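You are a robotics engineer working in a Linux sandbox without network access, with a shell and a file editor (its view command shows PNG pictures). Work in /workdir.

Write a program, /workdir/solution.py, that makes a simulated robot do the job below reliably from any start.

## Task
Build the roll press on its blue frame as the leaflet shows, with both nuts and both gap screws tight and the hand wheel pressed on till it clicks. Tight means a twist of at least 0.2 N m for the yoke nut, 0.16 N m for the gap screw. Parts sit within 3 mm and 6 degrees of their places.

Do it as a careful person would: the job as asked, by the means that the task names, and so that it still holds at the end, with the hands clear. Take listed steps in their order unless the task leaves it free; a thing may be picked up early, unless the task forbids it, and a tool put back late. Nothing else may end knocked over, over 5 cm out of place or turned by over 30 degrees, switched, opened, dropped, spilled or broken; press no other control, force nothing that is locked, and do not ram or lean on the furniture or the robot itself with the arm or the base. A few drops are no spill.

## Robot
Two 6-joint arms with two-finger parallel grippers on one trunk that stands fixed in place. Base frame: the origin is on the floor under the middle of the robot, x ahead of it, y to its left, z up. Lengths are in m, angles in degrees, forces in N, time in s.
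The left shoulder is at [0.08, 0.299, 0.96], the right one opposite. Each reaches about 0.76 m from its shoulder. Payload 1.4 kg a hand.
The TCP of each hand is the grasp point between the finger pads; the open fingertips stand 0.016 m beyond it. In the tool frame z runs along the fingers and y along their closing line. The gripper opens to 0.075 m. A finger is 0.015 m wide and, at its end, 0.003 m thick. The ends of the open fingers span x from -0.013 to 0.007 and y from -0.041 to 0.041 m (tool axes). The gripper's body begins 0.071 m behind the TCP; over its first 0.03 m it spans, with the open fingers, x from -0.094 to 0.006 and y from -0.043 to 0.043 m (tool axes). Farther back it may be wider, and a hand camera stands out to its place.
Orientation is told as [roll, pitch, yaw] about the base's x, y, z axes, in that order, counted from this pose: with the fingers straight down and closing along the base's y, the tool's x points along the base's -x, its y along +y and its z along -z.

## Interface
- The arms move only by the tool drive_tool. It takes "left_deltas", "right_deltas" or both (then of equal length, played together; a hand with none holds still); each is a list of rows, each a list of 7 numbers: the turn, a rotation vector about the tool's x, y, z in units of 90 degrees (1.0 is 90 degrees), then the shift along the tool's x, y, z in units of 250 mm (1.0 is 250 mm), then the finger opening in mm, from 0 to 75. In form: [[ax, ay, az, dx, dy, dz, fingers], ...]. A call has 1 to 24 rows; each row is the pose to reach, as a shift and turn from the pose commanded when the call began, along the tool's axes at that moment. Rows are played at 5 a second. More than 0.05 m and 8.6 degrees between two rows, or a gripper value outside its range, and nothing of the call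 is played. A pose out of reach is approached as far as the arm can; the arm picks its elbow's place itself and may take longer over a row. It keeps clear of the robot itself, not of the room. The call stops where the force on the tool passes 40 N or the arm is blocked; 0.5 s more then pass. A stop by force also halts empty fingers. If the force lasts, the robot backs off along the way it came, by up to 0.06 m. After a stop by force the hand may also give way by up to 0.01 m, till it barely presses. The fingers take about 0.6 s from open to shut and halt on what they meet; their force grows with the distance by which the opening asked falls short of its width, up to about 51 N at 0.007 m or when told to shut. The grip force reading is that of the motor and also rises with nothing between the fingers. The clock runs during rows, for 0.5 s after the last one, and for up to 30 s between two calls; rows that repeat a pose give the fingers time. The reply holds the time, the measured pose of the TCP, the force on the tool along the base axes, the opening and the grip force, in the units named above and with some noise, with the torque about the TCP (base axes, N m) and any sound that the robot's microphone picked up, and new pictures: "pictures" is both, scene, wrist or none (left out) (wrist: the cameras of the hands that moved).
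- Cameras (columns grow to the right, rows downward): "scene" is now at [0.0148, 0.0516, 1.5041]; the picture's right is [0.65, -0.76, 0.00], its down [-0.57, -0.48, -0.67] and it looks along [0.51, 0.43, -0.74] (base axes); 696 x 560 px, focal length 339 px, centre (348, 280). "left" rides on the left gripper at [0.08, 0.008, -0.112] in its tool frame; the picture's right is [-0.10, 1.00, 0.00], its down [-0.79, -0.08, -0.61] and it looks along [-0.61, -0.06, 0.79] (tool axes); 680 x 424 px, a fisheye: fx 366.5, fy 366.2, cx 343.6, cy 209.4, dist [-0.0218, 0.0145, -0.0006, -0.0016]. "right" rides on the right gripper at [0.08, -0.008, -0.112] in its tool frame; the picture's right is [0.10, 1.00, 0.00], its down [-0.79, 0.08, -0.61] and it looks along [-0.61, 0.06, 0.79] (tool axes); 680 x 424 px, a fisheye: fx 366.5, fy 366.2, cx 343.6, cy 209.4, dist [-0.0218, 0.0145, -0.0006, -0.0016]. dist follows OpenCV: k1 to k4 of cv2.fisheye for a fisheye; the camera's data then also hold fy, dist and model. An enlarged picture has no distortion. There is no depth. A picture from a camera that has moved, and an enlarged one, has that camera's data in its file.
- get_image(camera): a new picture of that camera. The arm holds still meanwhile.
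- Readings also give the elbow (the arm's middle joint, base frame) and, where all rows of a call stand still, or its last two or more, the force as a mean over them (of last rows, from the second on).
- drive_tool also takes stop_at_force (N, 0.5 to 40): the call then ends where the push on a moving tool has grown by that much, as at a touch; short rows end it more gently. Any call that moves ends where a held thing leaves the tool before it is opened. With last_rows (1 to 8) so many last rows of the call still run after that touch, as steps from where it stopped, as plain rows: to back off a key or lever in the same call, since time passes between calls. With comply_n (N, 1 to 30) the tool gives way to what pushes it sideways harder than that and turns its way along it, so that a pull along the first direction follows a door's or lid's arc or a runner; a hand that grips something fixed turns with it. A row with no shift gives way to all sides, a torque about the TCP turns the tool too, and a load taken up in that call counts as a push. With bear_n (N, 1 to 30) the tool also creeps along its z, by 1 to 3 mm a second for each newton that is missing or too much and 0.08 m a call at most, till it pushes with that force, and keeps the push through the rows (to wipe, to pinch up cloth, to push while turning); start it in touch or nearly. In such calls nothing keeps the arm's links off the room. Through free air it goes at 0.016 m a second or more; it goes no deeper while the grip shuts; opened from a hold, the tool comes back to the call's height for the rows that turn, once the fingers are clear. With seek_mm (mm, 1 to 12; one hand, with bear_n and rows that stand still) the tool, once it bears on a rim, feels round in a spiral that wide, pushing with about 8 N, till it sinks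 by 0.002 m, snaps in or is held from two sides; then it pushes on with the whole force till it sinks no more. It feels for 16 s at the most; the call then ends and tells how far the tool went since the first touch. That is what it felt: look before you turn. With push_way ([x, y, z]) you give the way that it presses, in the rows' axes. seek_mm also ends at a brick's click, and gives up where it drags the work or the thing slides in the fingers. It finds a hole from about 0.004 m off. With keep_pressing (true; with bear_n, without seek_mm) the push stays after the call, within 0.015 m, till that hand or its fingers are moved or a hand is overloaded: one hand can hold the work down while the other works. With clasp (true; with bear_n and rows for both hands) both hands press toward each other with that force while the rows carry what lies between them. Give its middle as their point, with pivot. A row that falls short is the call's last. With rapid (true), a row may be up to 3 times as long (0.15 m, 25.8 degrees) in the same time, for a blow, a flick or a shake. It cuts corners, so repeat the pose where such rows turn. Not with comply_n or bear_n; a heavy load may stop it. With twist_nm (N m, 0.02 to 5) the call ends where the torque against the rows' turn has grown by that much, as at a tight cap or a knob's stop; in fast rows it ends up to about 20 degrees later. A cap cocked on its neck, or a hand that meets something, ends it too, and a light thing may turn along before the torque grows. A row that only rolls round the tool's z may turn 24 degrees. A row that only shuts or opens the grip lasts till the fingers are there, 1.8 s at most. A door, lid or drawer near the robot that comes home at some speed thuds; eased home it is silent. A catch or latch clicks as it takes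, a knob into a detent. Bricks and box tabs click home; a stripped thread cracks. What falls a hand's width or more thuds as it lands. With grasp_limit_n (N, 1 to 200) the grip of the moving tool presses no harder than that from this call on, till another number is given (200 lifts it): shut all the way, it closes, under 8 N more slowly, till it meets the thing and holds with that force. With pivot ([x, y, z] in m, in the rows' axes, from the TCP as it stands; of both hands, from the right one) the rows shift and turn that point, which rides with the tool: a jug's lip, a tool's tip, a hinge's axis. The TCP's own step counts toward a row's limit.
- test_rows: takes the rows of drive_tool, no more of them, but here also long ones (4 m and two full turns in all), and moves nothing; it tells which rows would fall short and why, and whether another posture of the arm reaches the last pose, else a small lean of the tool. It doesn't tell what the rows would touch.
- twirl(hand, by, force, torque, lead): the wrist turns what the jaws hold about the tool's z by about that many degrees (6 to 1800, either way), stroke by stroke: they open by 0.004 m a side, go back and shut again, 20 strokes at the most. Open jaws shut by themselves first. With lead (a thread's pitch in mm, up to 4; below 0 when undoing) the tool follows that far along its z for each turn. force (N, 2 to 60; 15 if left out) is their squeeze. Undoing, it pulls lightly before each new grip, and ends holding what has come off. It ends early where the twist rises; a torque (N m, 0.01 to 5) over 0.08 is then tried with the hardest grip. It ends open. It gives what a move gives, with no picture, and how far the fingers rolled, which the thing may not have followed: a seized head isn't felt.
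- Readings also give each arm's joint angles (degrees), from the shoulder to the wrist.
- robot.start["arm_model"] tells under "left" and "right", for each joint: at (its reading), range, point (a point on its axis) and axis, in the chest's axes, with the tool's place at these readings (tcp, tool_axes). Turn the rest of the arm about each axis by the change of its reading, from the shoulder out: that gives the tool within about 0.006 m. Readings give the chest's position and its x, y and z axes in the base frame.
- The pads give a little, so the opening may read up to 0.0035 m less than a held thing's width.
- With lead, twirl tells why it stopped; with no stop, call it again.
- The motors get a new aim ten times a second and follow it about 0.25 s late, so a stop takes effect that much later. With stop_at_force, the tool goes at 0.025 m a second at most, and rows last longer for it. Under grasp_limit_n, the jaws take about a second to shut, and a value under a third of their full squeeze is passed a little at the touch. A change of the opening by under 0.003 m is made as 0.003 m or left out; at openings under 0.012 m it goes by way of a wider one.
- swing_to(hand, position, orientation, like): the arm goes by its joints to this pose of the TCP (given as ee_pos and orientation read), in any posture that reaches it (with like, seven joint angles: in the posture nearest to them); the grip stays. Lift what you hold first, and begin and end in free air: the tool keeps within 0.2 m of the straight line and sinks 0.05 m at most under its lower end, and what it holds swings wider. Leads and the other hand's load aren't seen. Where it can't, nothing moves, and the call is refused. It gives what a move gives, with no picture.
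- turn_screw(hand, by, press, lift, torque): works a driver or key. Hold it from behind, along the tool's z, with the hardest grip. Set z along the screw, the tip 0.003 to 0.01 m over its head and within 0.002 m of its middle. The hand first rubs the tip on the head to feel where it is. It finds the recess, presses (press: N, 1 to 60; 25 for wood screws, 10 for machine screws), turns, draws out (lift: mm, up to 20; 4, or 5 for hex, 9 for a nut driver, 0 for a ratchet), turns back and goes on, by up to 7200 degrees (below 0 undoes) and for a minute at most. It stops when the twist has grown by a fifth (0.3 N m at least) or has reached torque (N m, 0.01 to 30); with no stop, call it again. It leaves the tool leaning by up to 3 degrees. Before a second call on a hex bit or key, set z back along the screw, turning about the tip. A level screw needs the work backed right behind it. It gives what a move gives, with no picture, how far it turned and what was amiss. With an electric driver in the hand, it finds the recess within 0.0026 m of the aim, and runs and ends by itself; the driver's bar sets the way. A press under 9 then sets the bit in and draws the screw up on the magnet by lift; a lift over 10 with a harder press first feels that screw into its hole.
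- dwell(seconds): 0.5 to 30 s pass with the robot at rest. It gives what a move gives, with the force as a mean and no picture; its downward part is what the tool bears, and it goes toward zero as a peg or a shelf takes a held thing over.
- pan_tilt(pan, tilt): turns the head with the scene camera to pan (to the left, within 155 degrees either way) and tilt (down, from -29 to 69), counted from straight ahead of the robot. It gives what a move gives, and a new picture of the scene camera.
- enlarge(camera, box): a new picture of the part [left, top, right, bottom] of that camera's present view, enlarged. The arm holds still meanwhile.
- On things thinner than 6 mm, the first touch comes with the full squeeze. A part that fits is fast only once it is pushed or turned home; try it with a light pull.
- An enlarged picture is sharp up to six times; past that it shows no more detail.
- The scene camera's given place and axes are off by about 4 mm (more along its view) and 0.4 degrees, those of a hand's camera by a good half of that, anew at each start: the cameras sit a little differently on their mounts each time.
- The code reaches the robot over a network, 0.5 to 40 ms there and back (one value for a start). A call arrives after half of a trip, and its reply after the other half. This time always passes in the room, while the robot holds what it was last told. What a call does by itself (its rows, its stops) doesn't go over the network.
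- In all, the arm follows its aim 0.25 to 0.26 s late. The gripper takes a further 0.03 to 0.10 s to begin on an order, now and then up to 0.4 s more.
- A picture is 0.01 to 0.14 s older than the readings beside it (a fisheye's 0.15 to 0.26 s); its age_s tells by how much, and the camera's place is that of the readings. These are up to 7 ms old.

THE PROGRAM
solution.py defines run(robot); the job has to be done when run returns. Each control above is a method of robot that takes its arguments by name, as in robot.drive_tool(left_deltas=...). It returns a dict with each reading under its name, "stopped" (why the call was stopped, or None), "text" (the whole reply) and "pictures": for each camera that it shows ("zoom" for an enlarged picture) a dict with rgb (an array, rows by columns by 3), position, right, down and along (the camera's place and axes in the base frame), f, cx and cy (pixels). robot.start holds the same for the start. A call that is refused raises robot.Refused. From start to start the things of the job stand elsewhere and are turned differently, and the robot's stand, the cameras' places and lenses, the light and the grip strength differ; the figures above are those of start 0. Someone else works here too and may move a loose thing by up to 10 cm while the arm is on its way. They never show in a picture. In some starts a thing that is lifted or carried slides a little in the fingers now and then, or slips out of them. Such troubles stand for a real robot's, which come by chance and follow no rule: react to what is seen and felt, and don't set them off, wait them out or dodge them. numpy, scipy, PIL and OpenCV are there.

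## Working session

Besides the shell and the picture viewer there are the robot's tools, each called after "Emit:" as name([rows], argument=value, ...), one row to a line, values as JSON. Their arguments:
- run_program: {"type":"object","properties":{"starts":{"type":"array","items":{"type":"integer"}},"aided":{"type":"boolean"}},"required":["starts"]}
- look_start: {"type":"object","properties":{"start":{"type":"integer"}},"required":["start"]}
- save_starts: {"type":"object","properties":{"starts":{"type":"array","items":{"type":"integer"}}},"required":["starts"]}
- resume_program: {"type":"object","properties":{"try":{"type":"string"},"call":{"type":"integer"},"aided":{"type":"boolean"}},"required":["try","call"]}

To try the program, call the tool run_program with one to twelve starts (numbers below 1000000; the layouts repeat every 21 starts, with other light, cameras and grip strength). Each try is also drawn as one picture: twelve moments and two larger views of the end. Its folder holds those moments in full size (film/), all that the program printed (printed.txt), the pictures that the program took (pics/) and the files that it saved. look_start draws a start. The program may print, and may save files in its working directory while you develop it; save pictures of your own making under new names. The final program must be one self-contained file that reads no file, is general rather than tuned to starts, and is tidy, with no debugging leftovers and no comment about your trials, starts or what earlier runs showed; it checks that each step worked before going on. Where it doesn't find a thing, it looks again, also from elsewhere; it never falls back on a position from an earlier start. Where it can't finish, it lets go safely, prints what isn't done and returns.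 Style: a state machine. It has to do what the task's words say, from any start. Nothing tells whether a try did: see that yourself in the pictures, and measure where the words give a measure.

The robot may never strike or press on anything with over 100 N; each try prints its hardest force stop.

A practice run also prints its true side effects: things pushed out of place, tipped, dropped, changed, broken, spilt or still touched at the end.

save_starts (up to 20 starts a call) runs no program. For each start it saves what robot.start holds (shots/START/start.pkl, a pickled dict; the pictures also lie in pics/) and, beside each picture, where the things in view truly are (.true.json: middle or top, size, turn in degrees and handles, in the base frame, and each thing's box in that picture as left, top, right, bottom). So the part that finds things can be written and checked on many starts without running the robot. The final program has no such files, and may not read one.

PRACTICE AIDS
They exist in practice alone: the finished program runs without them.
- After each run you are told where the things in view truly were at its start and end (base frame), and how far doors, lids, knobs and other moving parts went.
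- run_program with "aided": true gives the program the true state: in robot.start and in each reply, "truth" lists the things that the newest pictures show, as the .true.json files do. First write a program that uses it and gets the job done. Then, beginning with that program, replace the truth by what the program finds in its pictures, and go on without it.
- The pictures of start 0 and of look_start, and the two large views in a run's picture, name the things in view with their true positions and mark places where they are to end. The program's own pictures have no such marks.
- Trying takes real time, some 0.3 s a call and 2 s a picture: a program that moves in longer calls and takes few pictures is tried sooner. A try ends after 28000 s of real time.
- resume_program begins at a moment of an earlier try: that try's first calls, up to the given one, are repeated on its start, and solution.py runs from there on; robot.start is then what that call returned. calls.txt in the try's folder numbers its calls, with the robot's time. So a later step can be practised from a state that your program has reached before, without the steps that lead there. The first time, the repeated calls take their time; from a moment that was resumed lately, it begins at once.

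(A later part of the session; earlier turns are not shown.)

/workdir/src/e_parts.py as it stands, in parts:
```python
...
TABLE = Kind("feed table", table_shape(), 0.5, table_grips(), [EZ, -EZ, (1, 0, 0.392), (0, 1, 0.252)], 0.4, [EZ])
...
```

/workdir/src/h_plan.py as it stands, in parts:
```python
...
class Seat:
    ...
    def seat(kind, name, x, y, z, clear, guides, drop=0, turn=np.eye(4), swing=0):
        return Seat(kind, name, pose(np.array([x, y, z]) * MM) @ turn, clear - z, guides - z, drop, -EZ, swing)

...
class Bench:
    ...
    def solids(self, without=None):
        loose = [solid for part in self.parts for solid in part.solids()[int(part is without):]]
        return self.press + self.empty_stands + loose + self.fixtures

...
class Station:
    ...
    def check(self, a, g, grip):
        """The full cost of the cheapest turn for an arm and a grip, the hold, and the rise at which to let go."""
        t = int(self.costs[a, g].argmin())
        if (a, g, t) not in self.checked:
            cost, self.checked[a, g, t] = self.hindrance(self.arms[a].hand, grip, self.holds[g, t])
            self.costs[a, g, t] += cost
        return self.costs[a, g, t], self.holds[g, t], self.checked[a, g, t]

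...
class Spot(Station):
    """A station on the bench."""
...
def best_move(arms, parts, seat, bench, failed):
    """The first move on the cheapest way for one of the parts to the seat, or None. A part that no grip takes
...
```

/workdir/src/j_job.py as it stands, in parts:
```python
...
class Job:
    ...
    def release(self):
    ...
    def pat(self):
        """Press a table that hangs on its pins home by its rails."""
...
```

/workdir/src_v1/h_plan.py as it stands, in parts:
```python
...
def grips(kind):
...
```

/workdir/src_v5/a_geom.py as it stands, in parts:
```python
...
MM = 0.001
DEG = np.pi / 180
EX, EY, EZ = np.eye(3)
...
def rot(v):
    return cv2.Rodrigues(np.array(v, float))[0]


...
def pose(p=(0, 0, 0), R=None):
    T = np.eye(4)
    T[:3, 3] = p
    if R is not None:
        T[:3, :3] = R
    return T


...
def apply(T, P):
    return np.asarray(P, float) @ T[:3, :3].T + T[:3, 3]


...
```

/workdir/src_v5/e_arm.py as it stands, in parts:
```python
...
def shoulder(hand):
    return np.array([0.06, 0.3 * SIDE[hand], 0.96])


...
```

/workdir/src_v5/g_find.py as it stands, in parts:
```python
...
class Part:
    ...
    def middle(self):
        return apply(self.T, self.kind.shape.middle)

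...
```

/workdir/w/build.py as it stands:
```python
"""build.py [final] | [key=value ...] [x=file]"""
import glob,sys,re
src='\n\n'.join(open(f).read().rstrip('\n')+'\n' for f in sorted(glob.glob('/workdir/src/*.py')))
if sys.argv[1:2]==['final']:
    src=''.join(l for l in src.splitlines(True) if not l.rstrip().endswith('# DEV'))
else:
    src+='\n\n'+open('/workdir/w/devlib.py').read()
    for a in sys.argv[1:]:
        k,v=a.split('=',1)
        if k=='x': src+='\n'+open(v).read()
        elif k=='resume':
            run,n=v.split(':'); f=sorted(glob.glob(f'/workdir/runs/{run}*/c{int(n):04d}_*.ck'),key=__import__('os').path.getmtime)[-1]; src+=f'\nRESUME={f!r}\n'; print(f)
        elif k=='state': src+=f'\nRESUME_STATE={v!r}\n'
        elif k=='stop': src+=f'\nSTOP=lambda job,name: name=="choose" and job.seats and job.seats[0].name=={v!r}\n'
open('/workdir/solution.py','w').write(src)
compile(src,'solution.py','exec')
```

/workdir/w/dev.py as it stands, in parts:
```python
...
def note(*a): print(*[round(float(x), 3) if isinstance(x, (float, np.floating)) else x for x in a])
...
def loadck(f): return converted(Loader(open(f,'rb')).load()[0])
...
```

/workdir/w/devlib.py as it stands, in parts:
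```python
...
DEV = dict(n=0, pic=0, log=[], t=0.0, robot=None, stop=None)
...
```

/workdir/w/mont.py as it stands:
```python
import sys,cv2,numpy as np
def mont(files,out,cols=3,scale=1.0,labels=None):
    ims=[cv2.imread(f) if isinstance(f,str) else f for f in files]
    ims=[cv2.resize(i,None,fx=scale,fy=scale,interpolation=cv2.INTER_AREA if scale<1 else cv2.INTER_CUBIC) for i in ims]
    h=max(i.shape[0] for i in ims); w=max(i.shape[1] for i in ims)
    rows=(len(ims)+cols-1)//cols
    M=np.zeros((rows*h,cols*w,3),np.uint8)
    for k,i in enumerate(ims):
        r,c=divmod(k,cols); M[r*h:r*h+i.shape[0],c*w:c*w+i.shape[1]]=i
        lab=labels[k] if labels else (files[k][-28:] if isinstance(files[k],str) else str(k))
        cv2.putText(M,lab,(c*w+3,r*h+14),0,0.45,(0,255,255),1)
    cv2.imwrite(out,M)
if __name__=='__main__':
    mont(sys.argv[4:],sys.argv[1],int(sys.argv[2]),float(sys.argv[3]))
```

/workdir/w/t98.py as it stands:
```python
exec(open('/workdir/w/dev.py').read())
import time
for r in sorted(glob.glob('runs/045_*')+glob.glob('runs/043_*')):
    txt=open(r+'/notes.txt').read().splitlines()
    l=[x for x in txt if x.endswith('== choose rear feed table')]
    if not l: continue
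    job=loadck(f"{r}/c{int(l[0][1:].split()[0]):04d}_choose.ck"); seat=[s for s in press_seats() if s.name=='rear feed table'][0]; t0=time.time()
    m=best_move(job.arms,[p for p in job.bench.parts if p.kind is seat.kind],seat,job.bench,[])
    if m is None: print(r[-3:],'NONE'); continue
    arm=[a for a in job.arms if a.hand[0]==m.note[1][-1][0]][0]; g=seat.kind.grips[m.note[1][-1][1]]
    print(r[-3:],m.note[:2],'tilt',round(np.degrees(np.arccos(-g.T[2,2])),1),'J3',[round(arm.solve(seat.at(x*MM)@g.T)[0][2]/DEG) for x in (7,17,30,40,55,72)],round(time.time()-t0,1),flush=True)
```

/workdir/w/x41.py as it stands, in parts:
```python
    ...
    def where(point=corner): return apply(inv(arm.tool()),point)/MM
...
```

```bash
cd /workdir; export OMP_NUM_THREADS=1; python3 w/build.py; cat > w/t109.py <<'E'
exec(open('/workdir/w/dev.py').read())
os.makedirs('/tmp/mock',exist_ok=True); os.chdir('/tmp/mock')
st=pickle.load(open('/workdir/shots/3/start.pkl','rb'))
R=type('R',(),dict(start=st,Refused=KeyError)); DEV['robot']=R
for ck in sorted(glob.glob('/workdir/runs/061_start24[0-3]/c*_release.ck')):
    job=loadck(ck)
    if job.move.seat.kind is not TABLE: continue
    arm=job.move.arm
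    def send(aims,way=(),opening=None,**o):
        print('  send',len(aims),(np.array(aims)[[0,-1],1:4]/DEG).round(1).tolist()[:8]); arm.q=np.array(aims[-1])
    arm.send=send; job.sight_press=lambda *a: True; arm.grip=lambda w: (print('  grip',w/MM),setattr(arm,'width',w)); arm.wait=lambda:None; arm.anchor=lambda:None
    arm.rest=lambda:None
    print(ck[-35:],job.move.seat.name, job.move.seat.swing)
    print(job.release().__name__)
    print(job.pat().__name__)
E
python3 w/t109.py 2>&1 | tail -80
```

```text
/runs/061_start240/c0981_release.ck rear feed table 0.06981317007977318
  grip 57.2
  send 27 [[76.4, 29.4, 27.3], [64.0, 38.2, 21.1]]
withdrawn [ 6.92  0.69 78.01] [2.59 1.89 2.98]
inspect
  send 6 [[66.1, 38.2, 22.1], [64.1, 38.2, 21.1]]
  send 26 [[66.2, 37.2, 22.2], [75.6, 24.7, 30.2]]
  send 7 [[78.3, 25.1, 30.9], [76.7, 24.7, 29.9]]
patted 3.0 14.705 [ 4.97 -5.28  6.02] [2.59 1.89 2.98]
  send 26 [[78.8, 23.6, 30.9], [64.1, 38.2, 21.2]]
withdrawn [ 6.7   0.61 77.2 ] [2.59 1.89 2.98]
inspect
/runs/061_start240/c1026_release.ck front feed table 0.0
  grip 60.0
  send 6 [[50.3, 65.6, 29.5], [50.9, 65.1, 31.1]]
inspect
  send 6 [[52.8, 65.7, 32.1], [50.9, 65.1, 31.1]]
  send 6 [[48.5, 65.8, 32.2], [50.0, 65.8, 31.5]]
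  send 7 [[52.5, 66.0, 32.0], [51.3, 65.7, 31.4]]
patted 14.0 13.369 [-3.76 -0.39 14.96] [-0.01  1.1   1.4 ]
  send 3 [[48.8, 64.3, 30.0], [50.9, 65.2, 31.2]]
inspect
/runs/061_start241/c0944_release.ck rear feed table 0.06981317007977318
  grip 57.2
  send 22 [[69.0, 36.6, 27.7], [60.2, 46.7, 20.1]]
withdrawn [ 6.18 -2.54 77.48] [-3.75  2.82 -0.35]
inspect
  send 6 [[62.3, 47.6, 20.1], [60.2, 46.7, 20.1]]
  send 22 [[62.3, 47.7, 21.3], [71.2, 33.2, 30.7]]
  send 7 [[73.9, 33.5, 31.6], [72.4, 33.1, 30.7]]
patted 7.0 14.122 [3.13 3.07 7.54] [-3.75  2.82 -0.35]
  send 21 [[69.9, 34.1, 29.5], [60.2, 46.8, 20.1]]
withdrawn [ 5.9  -2.38 76.36] [-3.75  2.82 -0.35]
inspect
/runs/061_start241/c0987_release.ck front feed table 0.0
  grip 60.0
  send 6 [[48.8, 74.4, 17.5], [48.7, 75.4, 17.8]]
inspect
  send 6 [[50.7, 76.2, 17.8], [48.7, 75.5, 17.8]]
  send 7 [[46.6, 76.4, 19.1], [47.7, 76.0, 18.4]]
  send 7 [[50.2, 76.2, 19.2], [49.1, 75.8, 18.3]]
patted 15.0 12.731 [-3.79  0.33 15.46] [-0.4 -0.9 -2.3]
  send 3 [[46.7, 74.4, 16.5], [48.7, 75.5, 17.8]]
inspect
/runs/061_start243/c0988_release.ck rear feed table 0.06981317007977318
  grip 57.2
  send 23 [[70.8, 32.5, 28.5], [62.3, 44.0, 21.6]]
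withdrawn [ 5.22 -3.44 77.38] [-3.38  2.12 -0.28]
inspect
  send 6 [[64.1, 45.0, 21.6], [62.4, 44.0, 21.6]]
  send 23 [[64.2, 45.0, 23.0], [74.5, 28.4, 33.2]]
  send 7 [[76.9, 28.7, 34.1], [75.5, 28.4, 33.1]]
patted 5.0 13.991 [2.46 2.1  6.22] [-3.38  2.12 -0.28]
  send 23 [[73.3, 29.3, 31.8], [62.4, 44.1, 21.6]]
withdrawn [ 5.04 -3.38 76.45] [-3.38  2.12 -0.28]
inspect
/runs/061_start243/c1029_release.ck front feed table 0.0
  grip 60.0
  send 6 [[47.5, 91.3, -8.3], [46.9, 90.2, -8.3]]
inspect
  send 6 [[48.5, 91.2, -8.3], [47.0, 90.2, -8.3]]
  send 6 [[44.9, 91.4, -6.8], [45.9, 90.9, -7.8]]
  send 7 [[48.0, 90.9, -6.6], [47.3, 90.6, -7.8]]
patted 15.0 15.348 [-3.19  1.61 17.72] [-0.4 -0.6 -1. ]
  send 3 [[45.2, 90.3, -9.8], [47.1, 90.3, -8.3]]
inspect
```

```bash
cd /workdir; cat src/h_plan.py
```

```text
# ---------------------------------------------------------------- what goes where

class Seat:
    """A place for a part. Counted back along `way`: from where it comes straight on, where it meets its guides,
    and how far short it may be let go. On its way there it may be swung back about the wrist by some degrees,
    so that the fingers pass behind the gap screws, and above these as much again, which eases the reach."""

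    def __init__(self, kind, name, T, approach, entry=0.0, drop=0.0, way=-EZ, swing=0.0):
        self.kind, self.name, self.T, self.way = kind, name, T, way
        self.approach, self.entry, self.drop, self.swing = approach * MM, entry * MM, drop * MM, swing * DEG

    def at(self, rise):
        swing = self.swing * ramp(rise, self.entry + 7.5 * MM, self.entry + 11 * MM)
        lean = swing + self.swing * ramp(rise, 40 * MM, 72 * MM)
        return shifted(turned(self.T, apply(self.T, self.kind.shape.middle), -lean * EY), 0.14 * swing * EX - rise * self.way)

    def rise(self, T):
        """How far short of the seat the part is at T."""
        return float((apply(self.T, self.kind.shape.middle) - apply(T, self.kind.shape.middle)) @ self.way)

    def tip(self, rise):
        """The point of the part that must find the guides."""
        T, shape = self.at(rise), self.kind.shape
        lead = 0 if self.kind in ROLLS else ((shape.cloud - shape.middle) @ (self.way @ T[:3, :3])).max()
        return apply(T, shape.middle) + lead * self.way


def press_seats():
    """The seats in the order of the leaflet."""
    lower, upper = SILL_TOP + HALF_HIGH, SILL_TOP + HALF_HIGH + DOUBLE_HIGH
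    yoke_top, over = POST_TOP + YOKE_HIGH, turned(np.eye(4), HALF.shape.middle, np.pi * EY)

    def seat(kind, name, x, y, z, clear, guides, drop=0, turn=np.eye(4), swing=0):
        return Seat(kind, name, pose(np.array([x, y, z]) * MM) @ turn, clear - z, guides - z, drop, -EZ, swing)

    def pair(kind, name, x, z, guides, drop=0, turn=np.eye(4)):
        return [seat(kind, f"{side} {name}", -s * x, s * STAND_Y, z, STUD_TOP + 8, guides, drop, turn) for side, s in SIDE.items()]

    return [*pair(HALF, "lower half bearing", 0, SILL_TOP, POST_TOP, 45),
            seat(LOWER_ROLL, "lower roll", 0, 0, lower, STUD_TOP + 16, lower + 7),
            *pair(DOUBLE, "double bearing", 0, lower, POST_TOP, 28),
            seat(UPPER_ROLL, "upper roll", 0, 0, upper, STUD_TOP + 16, upper + 7),
            *pair(HALF, "upper half bearing", 0, upper, POST_TOP, 13, over),
            seat(YOKE, "yoke", 0, 0, POST_TOP, STUD_TOP + 20, STUD_TOP, 5),
            *pair(NUT, "yoke nut", STUD_X, yoke_top, STUD_TOP),
            *pair(SCREW, "gap screw", 0, upper + HALF_HIGH, yoke_top),
            seat(TABLE, "rear feed table", BLOCK_X, 0, BLOCK_TOP, 107, PEG_TOP, 7.5, swing=4),
            seat(TABLE, "front feed table", -BLOCK_X, 0, BLOCK_TOP, 55, PEG_TOP, 5),
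            Seat(WHEEL, "hand wheel", pose(np.array([0, -HUB_SEAT - HUB_END, upper]) * MM), SHAFT_END - HUB_SEAT + 10,
                 SHAFT_END - HUB_SEAT, 0, EY)]


class Bench:
    """What stands where: the press as far as it is built, the loose parts, their stands, the leaflet, the robot's chest."""

    def __init__(self, base, leaflet):
        self.base, self.fixtures = base, [(LEAFLET, leaflet), (CHEST, base)]
        self.press, self.parts, self.empty_stands = [(FRAME, np.eye(4))], [], []
        self.top = list(FRAME.cloud[:4, :2])  # points that are known to lie on the bench

    def add(self, part):
        self.parts.append(part)
        self.top.append(part.middle()[:2])

    def take(self, part):
        self.parts.remove(part)
        self.empty_stands += part.solids()[1:]

    def solids(self, without=None):
        loose = [solid for part in self.parts for solid in part.solids()[int(part is without):]]
        return self.press + self.empty_stands + loose + self.fixtures

    def free_spots(self, size, without, count=6):
        """Places with room for a part of this size, well apart, the roomiest first."""
        hull = cv2.convexHull(np.float32(self.top))
        grid = np.stack(np.meshgrid(*[np.arange(*span, 0.015) for span in BENCH_AREA.T]), -1).reshape(-1, 2)
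        grid = grid[[cv2.pointPolygonTest(hull, tuple(p), True) > 0.01 for p in grid]]
        taken = np.vstack([apply(T, shape.skin)[:, :2] for shape, T in self.solids(without)])
        room = np.where((np.abs(grid) < FRAME.high[:2]).all(1), 0, cKDTree(taken).query(grid)[0])
        spots = []
        for i in np.argsort(0.15 * grid[:, 0] - np.minimum(room, size + 0.05)):
            if room[i] > min(size, 0.035) + 0.01 and all(norm(grid[i] - spot[:2]) > 0.07 for spot in spots):
                spots.append(np.r_[grid[i], 0])
        return spots[:count]


# ---------------------------------------------------------------- choosing arms and grips

FIRST_STROKE = 60 * DEG  # the least turn that the hand which brings a nut or screw must give it
STROKE_TURN, STROKE_PACE = 8 * DEG, np.array([5, 4, 5, 9, 9, 9]) * DEG  # of the tool and of the joints, in a row


def posture_cost(arm, tools, steps):
    """For many tool poses: the cost of standing in each, and after each of the steps; inf where out of reach."""
    room = np.min([arm.solve(step @ tools)[1] for step in steps], 0)
    tilt = np.arctan2(-tools[..., 2, 0], -tools[..., 2, 2]) / DEG
    cost = 2 * (1 - ramp(room, 0, 15 * DEG)) ** 2 + 8 * (1 - ramp(room, 0, 5.4 * DEG)) + 2 * tools[..., 2, 1] ** 2
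    return np.where(room < 0, np.inf, cost + 1.5 * (np.maximum(tilt - 20, 0) / 35) ** 2 + np.maximum(10 - tilt, 0) / 60)


def crowding(least, limit):
    """The cost of passing so near to something."""
    return np.inf if least < limit else 3 * max(0, 1 - least / (6 * MM)) ** 2


def hover_over(kind):
    """How far the hand rises from a grip until the part, or the fingers, are clear."""
    return {SCREW: 40, WHEEL: 55, YOKE: 30}.get(kind, 38) * MM


class Station:
    """A pose in which a part is taken or left. Its costs for each arm, grip and turn of the part count the arm's
    posture at first; what the hand may run into is added where a plan asks for it."""

    def __init__(self, arms, kind, T, steps, solids, holds):
        self.arms, self.kind, self.T, self.solids, self.holds = arms, kind, T, solids, holds
        self.costs, self.checked = np.full((len(arms),) + holds.shape[:2], np.inf, np.float32), {}
        tools = T @ holds
        fit = (tools[..., 2, 2] < -0.2) & (np.abs(tools[..., 2, 1]) < 0.65)
        fit[fit] = lowest(hand_shape("left", 0), tools[fit]) > -0.5 * MM
        for costs, arm in zip(self.costs, arms):
            costs[fit] = posture_cost(arm, tools[fit], steps)

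    def check(self, a, g, grip):
        """The full cost of the cheapest turn for an arm and a grip, the hold, and the rise at which to let go."""
        t = int(self.costs[a, g].argmin())
        if (a, g, t) not in self.checked:
            cost, self.checked[a, g, t] = self.hindrance(self.arms[a].hand, grip, self.holds[g, t])
            self.costs[a, g, t] += cost
        return self.costs[a, g, t], self.holds[g, t], self.checked[a, g, t]

    def best(self, grip):
        """The same for the truly cheapest turn, where there is just one arm and one grip."""
        while (0, 0, self.costs[0, 0].argmin()) not in self.checked:
            self.check(0, 0, grip)
        return self.check(0, 0, grip)


class Spot(Station):
    """A station on the bench."""

    def __init__(self, arms, kind, T, solids, holds, vacant=False):
        super().__init__(arms, kind, T, [np.eye(4), pose(hover_over(kind) * EZ)], solids, holds)
        self.vacant = vacant

    def hindrance(self, hand, grip, hold):
        if self.vacant and gap(self.kind.shape, self.T, self.solids, 10 * MM) < 10 * MM:
            self.costs[:] = np.inf
        shape, T = hand_shape(hand, grip.wide), self.T @ hold
        least = lowest(shape, T) + 2 * MM
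        for rise in (0, 12, 25, 40):
            if least >= 1.5 * MM:
                least = min(least, gap(shape, shifted(T, rise * MM * EZ), self.solids + [(self.kind.shape, self.T)]))
        return crowding(least, 1.5 * MM), 0.0


class Berth(Station):
    """A station in the press. A threaded part must also be turned there. A seat that is hard to get at is worth
    a change of hands, so its costs weigh more, and the nearer arm is liked better."""

    def __init__(self, arms, seat, solids, holds):
        self.seat, self.weight = seat, 5 if seat.swing else 1
        self.turns = [turned(np.eye(4), seat.T[:3, 3], -a * FIRST_STROKE * EZ) for a in (0.5, 1) if seat.kind in THREADED]
        steps = [seat.at(rise) @ inv(seat.T) for rise in (seat.drop / 2, seat.approach / 2, seat.approach)] + self.turns
        super().__init__(arms, seat.kind, seat.T, steps, solids, holds)
        self.costs *= self.weight
        if seat.swing:
            spans = np.array([norm((apply(arm.base, shoulder(arm.hand)) - seat.T[:3, 3])[:2]) for arm in arms])
            self.costs += np.minimum(0.6 * (spans - spans.min()) / MM, 6)[:, None, None]

    def hindrance(self, hand, grip, hold):
        seat, shape = self.seat, hand_shape(hand, grip.loose)
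        limit, passing = (-0.5 * MM, hand_shape(hand, grip.width)) if seat.kind is TABLE else (1.5 * MM, shape)
        least, best = 6 * MM, (np.inf, 0.0)
        rises = np.arange(seat.drop, seat.approach, 12 * MM)[1:]
        for T in [turn @ seat.T for turn in self.turns] + [seat.at(rise) for rise in [seat.drop, *rises, seat.approach]]:
            if least >= limit:
                least = min(least, gap(passing, T @ hold, self.solids))
        for rise in np.linspace(seat.drop, 0, 1 + min(12, int(seat.drop / MM))):
            if crowding(least, limit) < best[0]:
                least = min(least, gap(shape, seat.at(rise) @ hold, self.solids))
                best = min(best, (crowding(least, limit) + 2 * rise / max(seat.drop, MM), rise))
        return self.weight * best[0], best[1]


class Move:
    """An arm takes a part with a grip and brings it to a seat. `take` and `give` are the tool's poses in the part's axes."""

    def __init__(self, arm, grip, part, take, seat, give, release):
        self.arm, self.grip, self.part, self.take = arm, grip, part, take
        self.seat, self.give, self.release = seat, give, release


def spare_seat(kind, T):
    return Seat(kind, "spare spot", T, hover_over(kind) / MM)


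def spare_spots(arms, kind, bench, without, holds):
    """All the ways to lay a part down on a free place of the bench."""
    solids = bench.solids(without)
    return [Spot(arms, kind, pose(at, rot(yaw * EZ)) @ rest.T, solids, holds, True)
            for at in bench.free_spots(kind.shape.size, without) for rest in kind.rests if rest.stand is None
            for yaw in np.arange(0, rest.period - 1e-6, 15 * DEG)]


def cheapest_path(costs, sources, fees, regrip, legs):
    """From a table of costs by station and by grip, with the goal in its last row: the total, and the legs as
    (station, grip, station), from one of the first `sources` stations. `regrip` is the cost of each further leg."""
    stages = costs[sources:-1]
    ahead, values = [costs[-1] + fees], []
    for _ in range(legs - 1):
        values.append((stages + ahead[-1]).min(1))
        ahead.append((stages + values[-1][:, None]).min(0) + fees + regrip)
    totals = costs[:sources] + np.array(ahead)[:, None]
    left, here, grip = np.unravel_index(totals.argmin(), totals.shape)
    path = []
    for leg in range(left - 1, -1, -1):
        stage = (stages[:, grip] + values[leg]).argmin()
        path.append((here, grip, sources + stage))
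        here, grip = sources + stage, (stages[stage] + ahead[leg]).argmin()
    return totals.min(), path + [(here, grip, len(costs) - 1)]


def best_move(arms, parts, seat, bench, failed):
    """The first move on the cheapest way for one of the parts to the seat, or None. A part that no grip takes
    straight there is laid down on the way. Arms and grips that are listed as failed cost more."""
    kind, count, regrip = seat.kind, len(seat.kind.grips), 4 + 0.7 * seat.kind.weight
    fees = np.float32([grip.cost + 1.5 * failed.count((arm, grip)) for arm in arms for grip in kind.grips])
    stations = [Spot(arms, kind, part.T, bench.solids(part), kind.holds) for part in parts]
    goal = Berth(arms, seat, bench.solids(parts[0] if len(parts) == 1 else None), kind.holds)
    goal.costs[:, [grip.cost == MAKESHIFT for grip in kind.grips]] = np.inf
    goal.costs += np.float32([2 * sum(arm is other for other, _ in failed) for arm in arms])[:, None, None]
    bound, best = 50.0 + 15 * goal.weight, None
    for legs in (1, 4):
        if legs > 1 and bound > regrip + 4:
            stations += spare_spots(arms, kind, bench, parts[0] if len(parts) == 1 else None, kind.holds)
        row = stations + [goal]
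        costs = np.array([station.costs.min(-1).ravel() for station in row])
        for _ in range(1500):
            hope, path = cheapest_path(costs, len(parts), fees, regrip, legs if len(stations) > len(parts) else 1)
            if hope > bound - 0.3 * len(path):
                break
            ends = [[row[i].check(*divmod(k, count), kind.grips[k % count]) for i in (start, end)] for start, k, end in path]
            total = sum(take[0] + give[0] + fees[k] + regrip for (take, give), (_, k, _) in zip(ends, path)) - regrip
            if total < bound:
                (start, k, end), (take, give) = path[0], ends[0]
                target = seat if row[end] is goal else spare_seat(kind, row[end].T)
                bound, best = total, Move(arms[k // count], kind.grips[k % count], parts[start], take[1], target, *give[1:])
                best.note = round(float(total), 1), [(arms[k // count].hand[0], int(k % count)) for _, k, _ in path], _  # DEV
            for i in {i for start, _, end in path for i in (start, end)}:
                costs[i] = row[i].costs.min(-1).ravel()
    return best


def present_holds(arm):
    return np.array([[turn @ arm.hold() for turn in arm.load.kind.turns]])


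def revised_move(move, bench):
    """The move as it must be made with the part as it now lies in the hand; None if it cannot be made so."""
    cost, give, release = Berth([move.arm], move.seat, bench.solids(), present_holds(move.arm)).best(move.grip)
    return Move(move.arm, move.grip, move.part, move.take, move.seat, give, release) if cost < np.inf else None


def best_set_down(move, bench):
    """A move that lays the part, as the arm now holds it, on a free place of the bench; None if there is none."""
    arm, kind = move.arm, move.part.kind
    spots = spare_spots([arm], kind, bench, None, present_holds(arm))
    for _ in range(200 * bool(spots)):
        spot = min(spots, key=lambda s: s.costs.min() + 3 * (1 - s.T[2, :3] @ move.part.T[2, :3]))
        hope = spot.costs.min()
        cost, give, _ = spot.best(move.grip)
        if cost < hope + 0.3:
            return Move(arm, move.grip, move.part, move.take, spare_seat(kind, spot.T), give, 0.0)
    return None


class Winding:
    """How an arm turns a threaded part: with this grip, in strokes from the bearing `high` to `low`.
    A stroke is as long as one call allows, and keeps the elbow well bent."""

    def __init__(self, arm, seat, grip, solids):
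        self.arm, self.seat, self.grip = arm, seat, grip
        shape, bearings = hand_shape(arm.hand, grip.wide), np.arange(-160, 161, 5) * DEG
        poses = np.array([self.tool(bearing, 0) for bearing in bearings])
        q, room = arm.solve(poses)
        free = (np.minimum(room, arm.solve(shifted(poses, seat.approach * EZ))[1]) > 8 * DEG) & (q[:, 2] > 50 * DEG)
        free[free] = [gap(shape, T, solids) > 2.5 * MM for T in poses[free]]
        rows = np.maximum((np.abs(np.diff(q, axis=0)) / STROKE_PACE).max(1), 5 * DEG / STROKE_TURN)
        along = np.r_[0, np.cumsum(np.where(free[1:] & free[:-1], rows, 99))]
        ends = np.searchsorted(along, along + 17, "right") - 1
        first = np.argmax(bearings[ends] - bearings - 1e-3 * (along[ends] - along))
        self.low, self.high = bearings[first], bearings[ends[first]]

    def tool(self, bearing, rise):
        return self.seat.at(rise) @ pose(R=rot(bearing * EZ)) @ self.grip.T

    def arc(self, last, rise):
        """The joint angles from the present bearing to another, one set a row."""
        across = (inv(self.seat.T) @ self.arm.tool())[:3, 1]
        bearings = np.linspace(np.arctan2(-across[0], across[1]), last, 40)
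        route = self.arm.solve(np.array([self.tool(bearing, rise) for bearing in bearings]))[0]
        return paced(self.arm, route, STROKE_TURN, STROKE_PACE)


def best_winding(arms, seat, solids):
    """The arm and grip with the longest stroke; deep and upright grips are liked better."""
    usual = seat.kind.grips[0]
    grips = [Grip(apply(usual.T, usual.pad) / MM, 0, tilt, usual.width / MM, cost + 25 * (tilt / 70) ** 4, (0, depth))
             for tilt in (0, 20, 40, 50, 60, 70) for depth, cost in ((4, 0), (7, 6), (10, 22))]
    choices = [Winding(arm, seat, grip, solids) for grip in grips for arm in arms]
    return max(choices, key=lambda w: w.high - w.low - w.grip.cost * DEG)


# ---------------------------------------------------------------- routes

def ascent(arm, q, bodies, height):
    """The joint angles on the way up from q until everything in the hand is above `height`."""
    route = [q]
    while len(route) < 30 and min(lowest(shape, arm.tool(route[-1]) @ place) for shape, place in bodies) < height:
        q, room = arm.solve(shifted(arm.tool(route[-1]), 10 * MM * EZ))
        route.append(q if room > 3 * DEG else route[-1] - 1 * DEG * JOINT[1])
    return route


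def paced(arm, route, turn=6.5 * DEG, joints=6.5 * DEG):
    """The route in even steps, one a row, with a gentle start and end."""
    poses = [arm.tool(q) for q in route]
    steps = np.array([pose_step(a, b) for a, b in zip(poses, poses[1:])]).reshape(-1, 2, 3)
    lengths = np.c_[np.linalg.norm(steps, axis=2) / (32 * MM, turn), np.abs(np.diff(route, axis=0)) / joints]
    along = np.r_[0, np.cumsum(lengths.max(1) + 1e-6)]
    pace = np.ones(int(along[-1] + 2.3))
    pace[[0, -1]] = 0.35
    marks = np.cumsum(pace) / pace.sum() * along[-1]
    return np.array([np.interp(marks, along, joint) for joint in np.transpose(route)]).T


def way_back(arm, distance):
    """The route by which the arm came, backward, up to where the tool was so far from here."""
    route = [arm.angles()]
    for q in arm.trail[::-1]:
        route.append(q)
        if norm((arm.tool(q) - arm.tool())[:3, 3]) > distance:
            break
    return paced(arm, route)


def passage(arm, goal, solids, berth):
    """The lowest route to the joint angles `goal` that keeps the hand and its load so far from the solids."""
    def room(q):
        T = arm.tool(q)
        return min(min(gap(shape, T @ place, solids, berth + 5 * MM), lowest(shape, T @ place)) for shape, place in bodies)

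    bodies = [(hand_shape(arm.hand, max(arm.opening, arm.width)), np.eye(4))]
    if arm.load:
        bodies.append((arm.load.kind.shape, inv(arm.hold())))
    start = arm.angles()
    near = norm((arm.tool(goal) - arm.tool())[:2, 3]) < 50 * MM
    routes = []
    for height in np.array([0] * near + [80, 110, 140, 170, 200, 240]) * MM:
        up, down = ascent(arm, start, bodies, height), ascent(arm, goal, bodies, height)
        across = np.linspace(up[-1], down[-1], 3 + int(np.abs(up[-1] - down[-1]).max() / (2 * DEG)))
        route = up + list(across[1:-1]) + down[::-1]
        least = min(room(q) for q in across)
        routes.append((least, route))
        if least >= (min(room(start), room(goal)) - 1 * MM if height == 0 else berth):
            return paced(arm, route)
    return paced(arm, max(routes, key=lambda r: r[0])[1])


def vantage(arm, target, solids, turn, least_tilt, distance):
    """A tool pose from which the hand camera looks straight at the target, turned so far from the arm's own
    direction; None if the arm reaches none."""
    toward = target - apply(arm.base, shoulder(arm.hand))
    for tilt in np.arange(least_tilt, 61, 5) * DEG:
        R = tool_axes(tilt, np.arctan2(toward[1], toward[0]) + turn * DEG)
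        T = pose(target - R @ (arm.mount[:3, 3] + distance * arm.mount[:3, 2]), R)
        shape = hand_shape(arm.hand, 75 * MM)
        if arm.solve(T)[1] > 10 * DEG and min(lowest(shape, T), gap(shape, T, solids, 40 * MM)) >= 40 * MM:
            return T
    return None
```

```bash
cd /workdir; export OMP_NUM_THREADS=1; cat > w/t110.py <<'E'
exec(open('/workdir/w/dev.py').read())
job=loadck('runs/045_start237/c1328_choose.ck')
seat=job.seats[0]; print(seat.name,[s.name for s in job.seats])
for p in job.bench.parts: print(p.kind.name,(p.middle()/MM).round(),p.T[2,:3].round(2),p.T[:3,:3].round(2).tolist())
for a in job.arms: print(a.hand,(apply(a.base,shoulder(a.hand))/MM).round())
for p in job.bench.parts:
    if p.kind is TABLE:
        s=Spot(job.arms,TABLE,p.T,job.bench.solids(p),TABLE.holds)
        c=s.costs.min(-1); print('finite before',np.isfinite(c).sum(1))
        for a in range(len(job.arms)):
            ok=[]
            for g,grip in enumerate(TABLE.grips):
                while np.isfinite(s.costs[a,g].min()) and (a,g,int(s.costs[a,g].argmin())) not in s.checked: s.check(a,g,grip)
                if np.isfinite(s.costs[a,g].min()): ok.append((g,round(grip.width/MM),round(float(s.costs[a,g].min()),1)))
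            print(job.arms[a].hand,ok[:30], [ (g,round(TABLE.grips[g].width/MM)) for g in np.where(np.isfinite(c[a]))[0]][-12:])
print(len(TABLE.grips))
E
python3 w/t110.py; grep -n "def table_shape" -A22 src/c_models.py
```

```text
front feed table ['front feed table', 'hand wheel']
feed table [ 146. -119.   16.] [0.93 0.   0.36] [[0.08, -0.97, -0.21], [0.36, 0.22, -0.91], [0.93, 0.0, 0.36]]
hand wheel [ -72. -164.   36.] [0.19 0.   0.98] [[0.94, 0.29, -0.18], [-0.29, 0.96, 0.06], [0.19, 0.0, 0.98]]
left [-525.  292.  222.]
right [-526. -308.  222.]
finite before [0 0]
left [] []
right [] []
465
120:def table_shape():
121-    s = Shape(1.5)
122-    s.box((-10, 10), (-20, 20), (0, 27.8), "white", 0.1)
123-    s.box((-20.9, 20.9), (-27, 27), (27.8, 30.8), "white", 0.2)
124-    for y in mirrored(24, 27):
125-        s.box((-20.9, 20.9), y, (30.8, 36.8), "white", 0.2)
126-    return s.done()
127-
128-
129-def wheel_shape():
130-    s = Shape(1.5)
131-    s.star((0, 0, 0), EY, 14, 31.2, 3, 14, "black")
132-    s.rod((0, 14, 0), EY, HUB_END - 14, 12, "black")
133-    s.rod((0, 0, 0), -EY, 1.6, 10, "steel")
134-    return s.done()
135-
136-
137-def block_shape(*boxes):
138-    s = Shape(3.0)
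139-    for box in boxes:
140-        s.box(*box, "green", edges=False)
141-    return s.done()
142-
```

```bash
cd /workdir; export OMP_NUM_THREADS=1; timeout 500 python3 w/t98.py 2>&1 | tail -30
```

```text
212 (27.0, [('r', 27), ('l', 212)]) tilt 47.0 J3 [39, 37, 42, 41, 44, 48] 1.3
214 (38.5, [('r', 216)]) tilt 51.0 J3 [32, 30, 36, 34, 39, 43] 1.0
215 (35.0, [('r', 30), ('l', 214)]) tilt 49.0 J3 [34, 32, 38, 36, 40, 44] 1.0
216 (24.7, [('r', 28), ('l', 209)]) tilt 44.0 J3 [41, 40, 45, 43, 46, 49] 1.3
217 (31.2, [('r', 27), ('l', 213)]) tilt 48.0 J3 [34, 33, 38, 36, 41, 45] 1.2
219 (28.9, [('r', 24), ('l', 212)]) tilt 47.0 J3 [32, 30, 37, 35, 39, 43] 1.3
220 (28.6, [('r', 29), ('l', 212)]) tilt 47.0 J3 [37, 35, 40, 38, 42, 46] 1.1
221 (34.2, [('r', 26), ('l', 214)]) tilt 49.0 J3 [31, 29, 36, 34, 38, 43] 1.1
227 (37.9, [('r', 215)]) tilt 50.0 J3 [33, 31, 37, 35, 39, 43] 1.0
231 (5.2, [('l', 24), ('l', 110)]) tilt 5.0 J3 [76, 75, 77, 76, 77, 78] 1.8
222 (33.0, [('r', 28), ('l', 214)]) tilt 49.0 J3 [36, 34, 39, 38, 42, 46] 1.0
223 (32.6, [('r', 215)]) tilt 50.0 J3 [33, 31, 37, 35, 39, 43] 1.1
224 (31.7, [('r', 27), ('l', 213)]) tilt 48.0 J3 [35, 33, 38, 36, 41, 45] 1.0
225 (32.4, [('r', 25), ('l', 214)]) tilt 49.0 J3 [34, 32, 38, 36, 41, 45] 1.1
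226 (25.7, [('r', 23), ('l', 211)]) tilt 46.0 J3 [37, 35, 41, 39, 43, 46] 1.0
228 (29.4, [('r', 62), ('l', 212)]) tilt 47.0 J3 [34, 32, 38, 36, 41, 45] 1.2
229 (28.1, [('r', 27), ('l', 212)]) tilt 47.0 J3 [35, 33, 39, 37, 41, 45] 1.2
234 (27.8, [('r', 26), ('l', 212)]) tilt 47.0 J3 [35, 33, 39, 37, 41, 45] 1.4
235 (40.2, [('r', 216)]) tilt 51.0 J3 [33, 31, 37, 35, 40, 44] 1.0
237 (24.7, [('r', 28), ('l', 209)]) tilt 44.0 J3 [42, 40, 45, 43, 46, 50] 1.2
260 (7.2, [('l', 276), ('l', 110)]) tilt 5.0 J3 [77, 76, 78, 76, 78, 78] 0.7
```

```bash
cd /workdir; export OMP_NUM_THREADS=1; cat > w/t111.py <<'E'
exec(open('/workdir/w/dev.py').read())
job=loadck('runs/045_start237/c1328_choose.ck')
seat=job.seats[0]
p=[p for p in job.bench.parts if p.kind is TABLE][0]
for rest in TABLE.rests[2:]:
  for xy in ((100,-119),(-100,-60),(-20,-160)):
    row=[]
    for yaw in (0,60,120,180,240,300):
        p.T=pose(np.r_[xy,0]*MM,rot(yaw*DEG*EZ))@rest.T
        m=best_move(job.arms,[p],seat,job.bench,[])
        row.append(m and (m.note[0],[g for _,g in m.note[1]]))
    print(rest.T[2,:3].round(1),xy,row,flush=True)
print(len(TABLE.grips), 'edge from',len(TABLE.grips)-2*2*11)
E
timeout 550 python3 w/t111.py
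```

```text
[0.9 0.  0.4] (100, -119) [None, (7.6, [107, 60]), None, None, (10.0, [80, 27]), None]
[0.9 0.  0.4] (-100, -60) [(5.4, [10, 27]), (6.4, [103, 27]), (6.0, [96, 27]), (5.5, [39, 27]), (7.8, [77, 27]), (1.8, [63])]
[0.9 0.  0.4] (-20, -160) [(6.1, [99, 27]), None, None, (6.4, [74, 27]), (6.2, [73, 27]), None]
[-0.   1.   0.2] (100, -119) [None, (11.7, [428, 27]), (15.6, [294, 274, 60]), (11.8, [460, 28]), (14.6, [464, 28]), (8.1, [324, 60])]
[-0.   1.   0.2] (-100, -60) [(7.7, [321, 60]), (11.7, [428, 27]), (11.7, [450, 28]), (7.7, [321, 60]), (7.7, [231, 60]), (7.7, [274, 60])]
[-0.   1.   0.2] (-20, -160) [(11.7, [428, 27]), (11.7, [438, 27]), (14.0, [290, 274, 60]), (12.1, [460, 28]), (11.8, [460, 28]), (7.7, [321, 60])]
465 edge from 421
```

```bash
cd /workdir; rm -rf src_v6; cp -r src src_v6; python3 w/build.py
```

```text
(no output)
```

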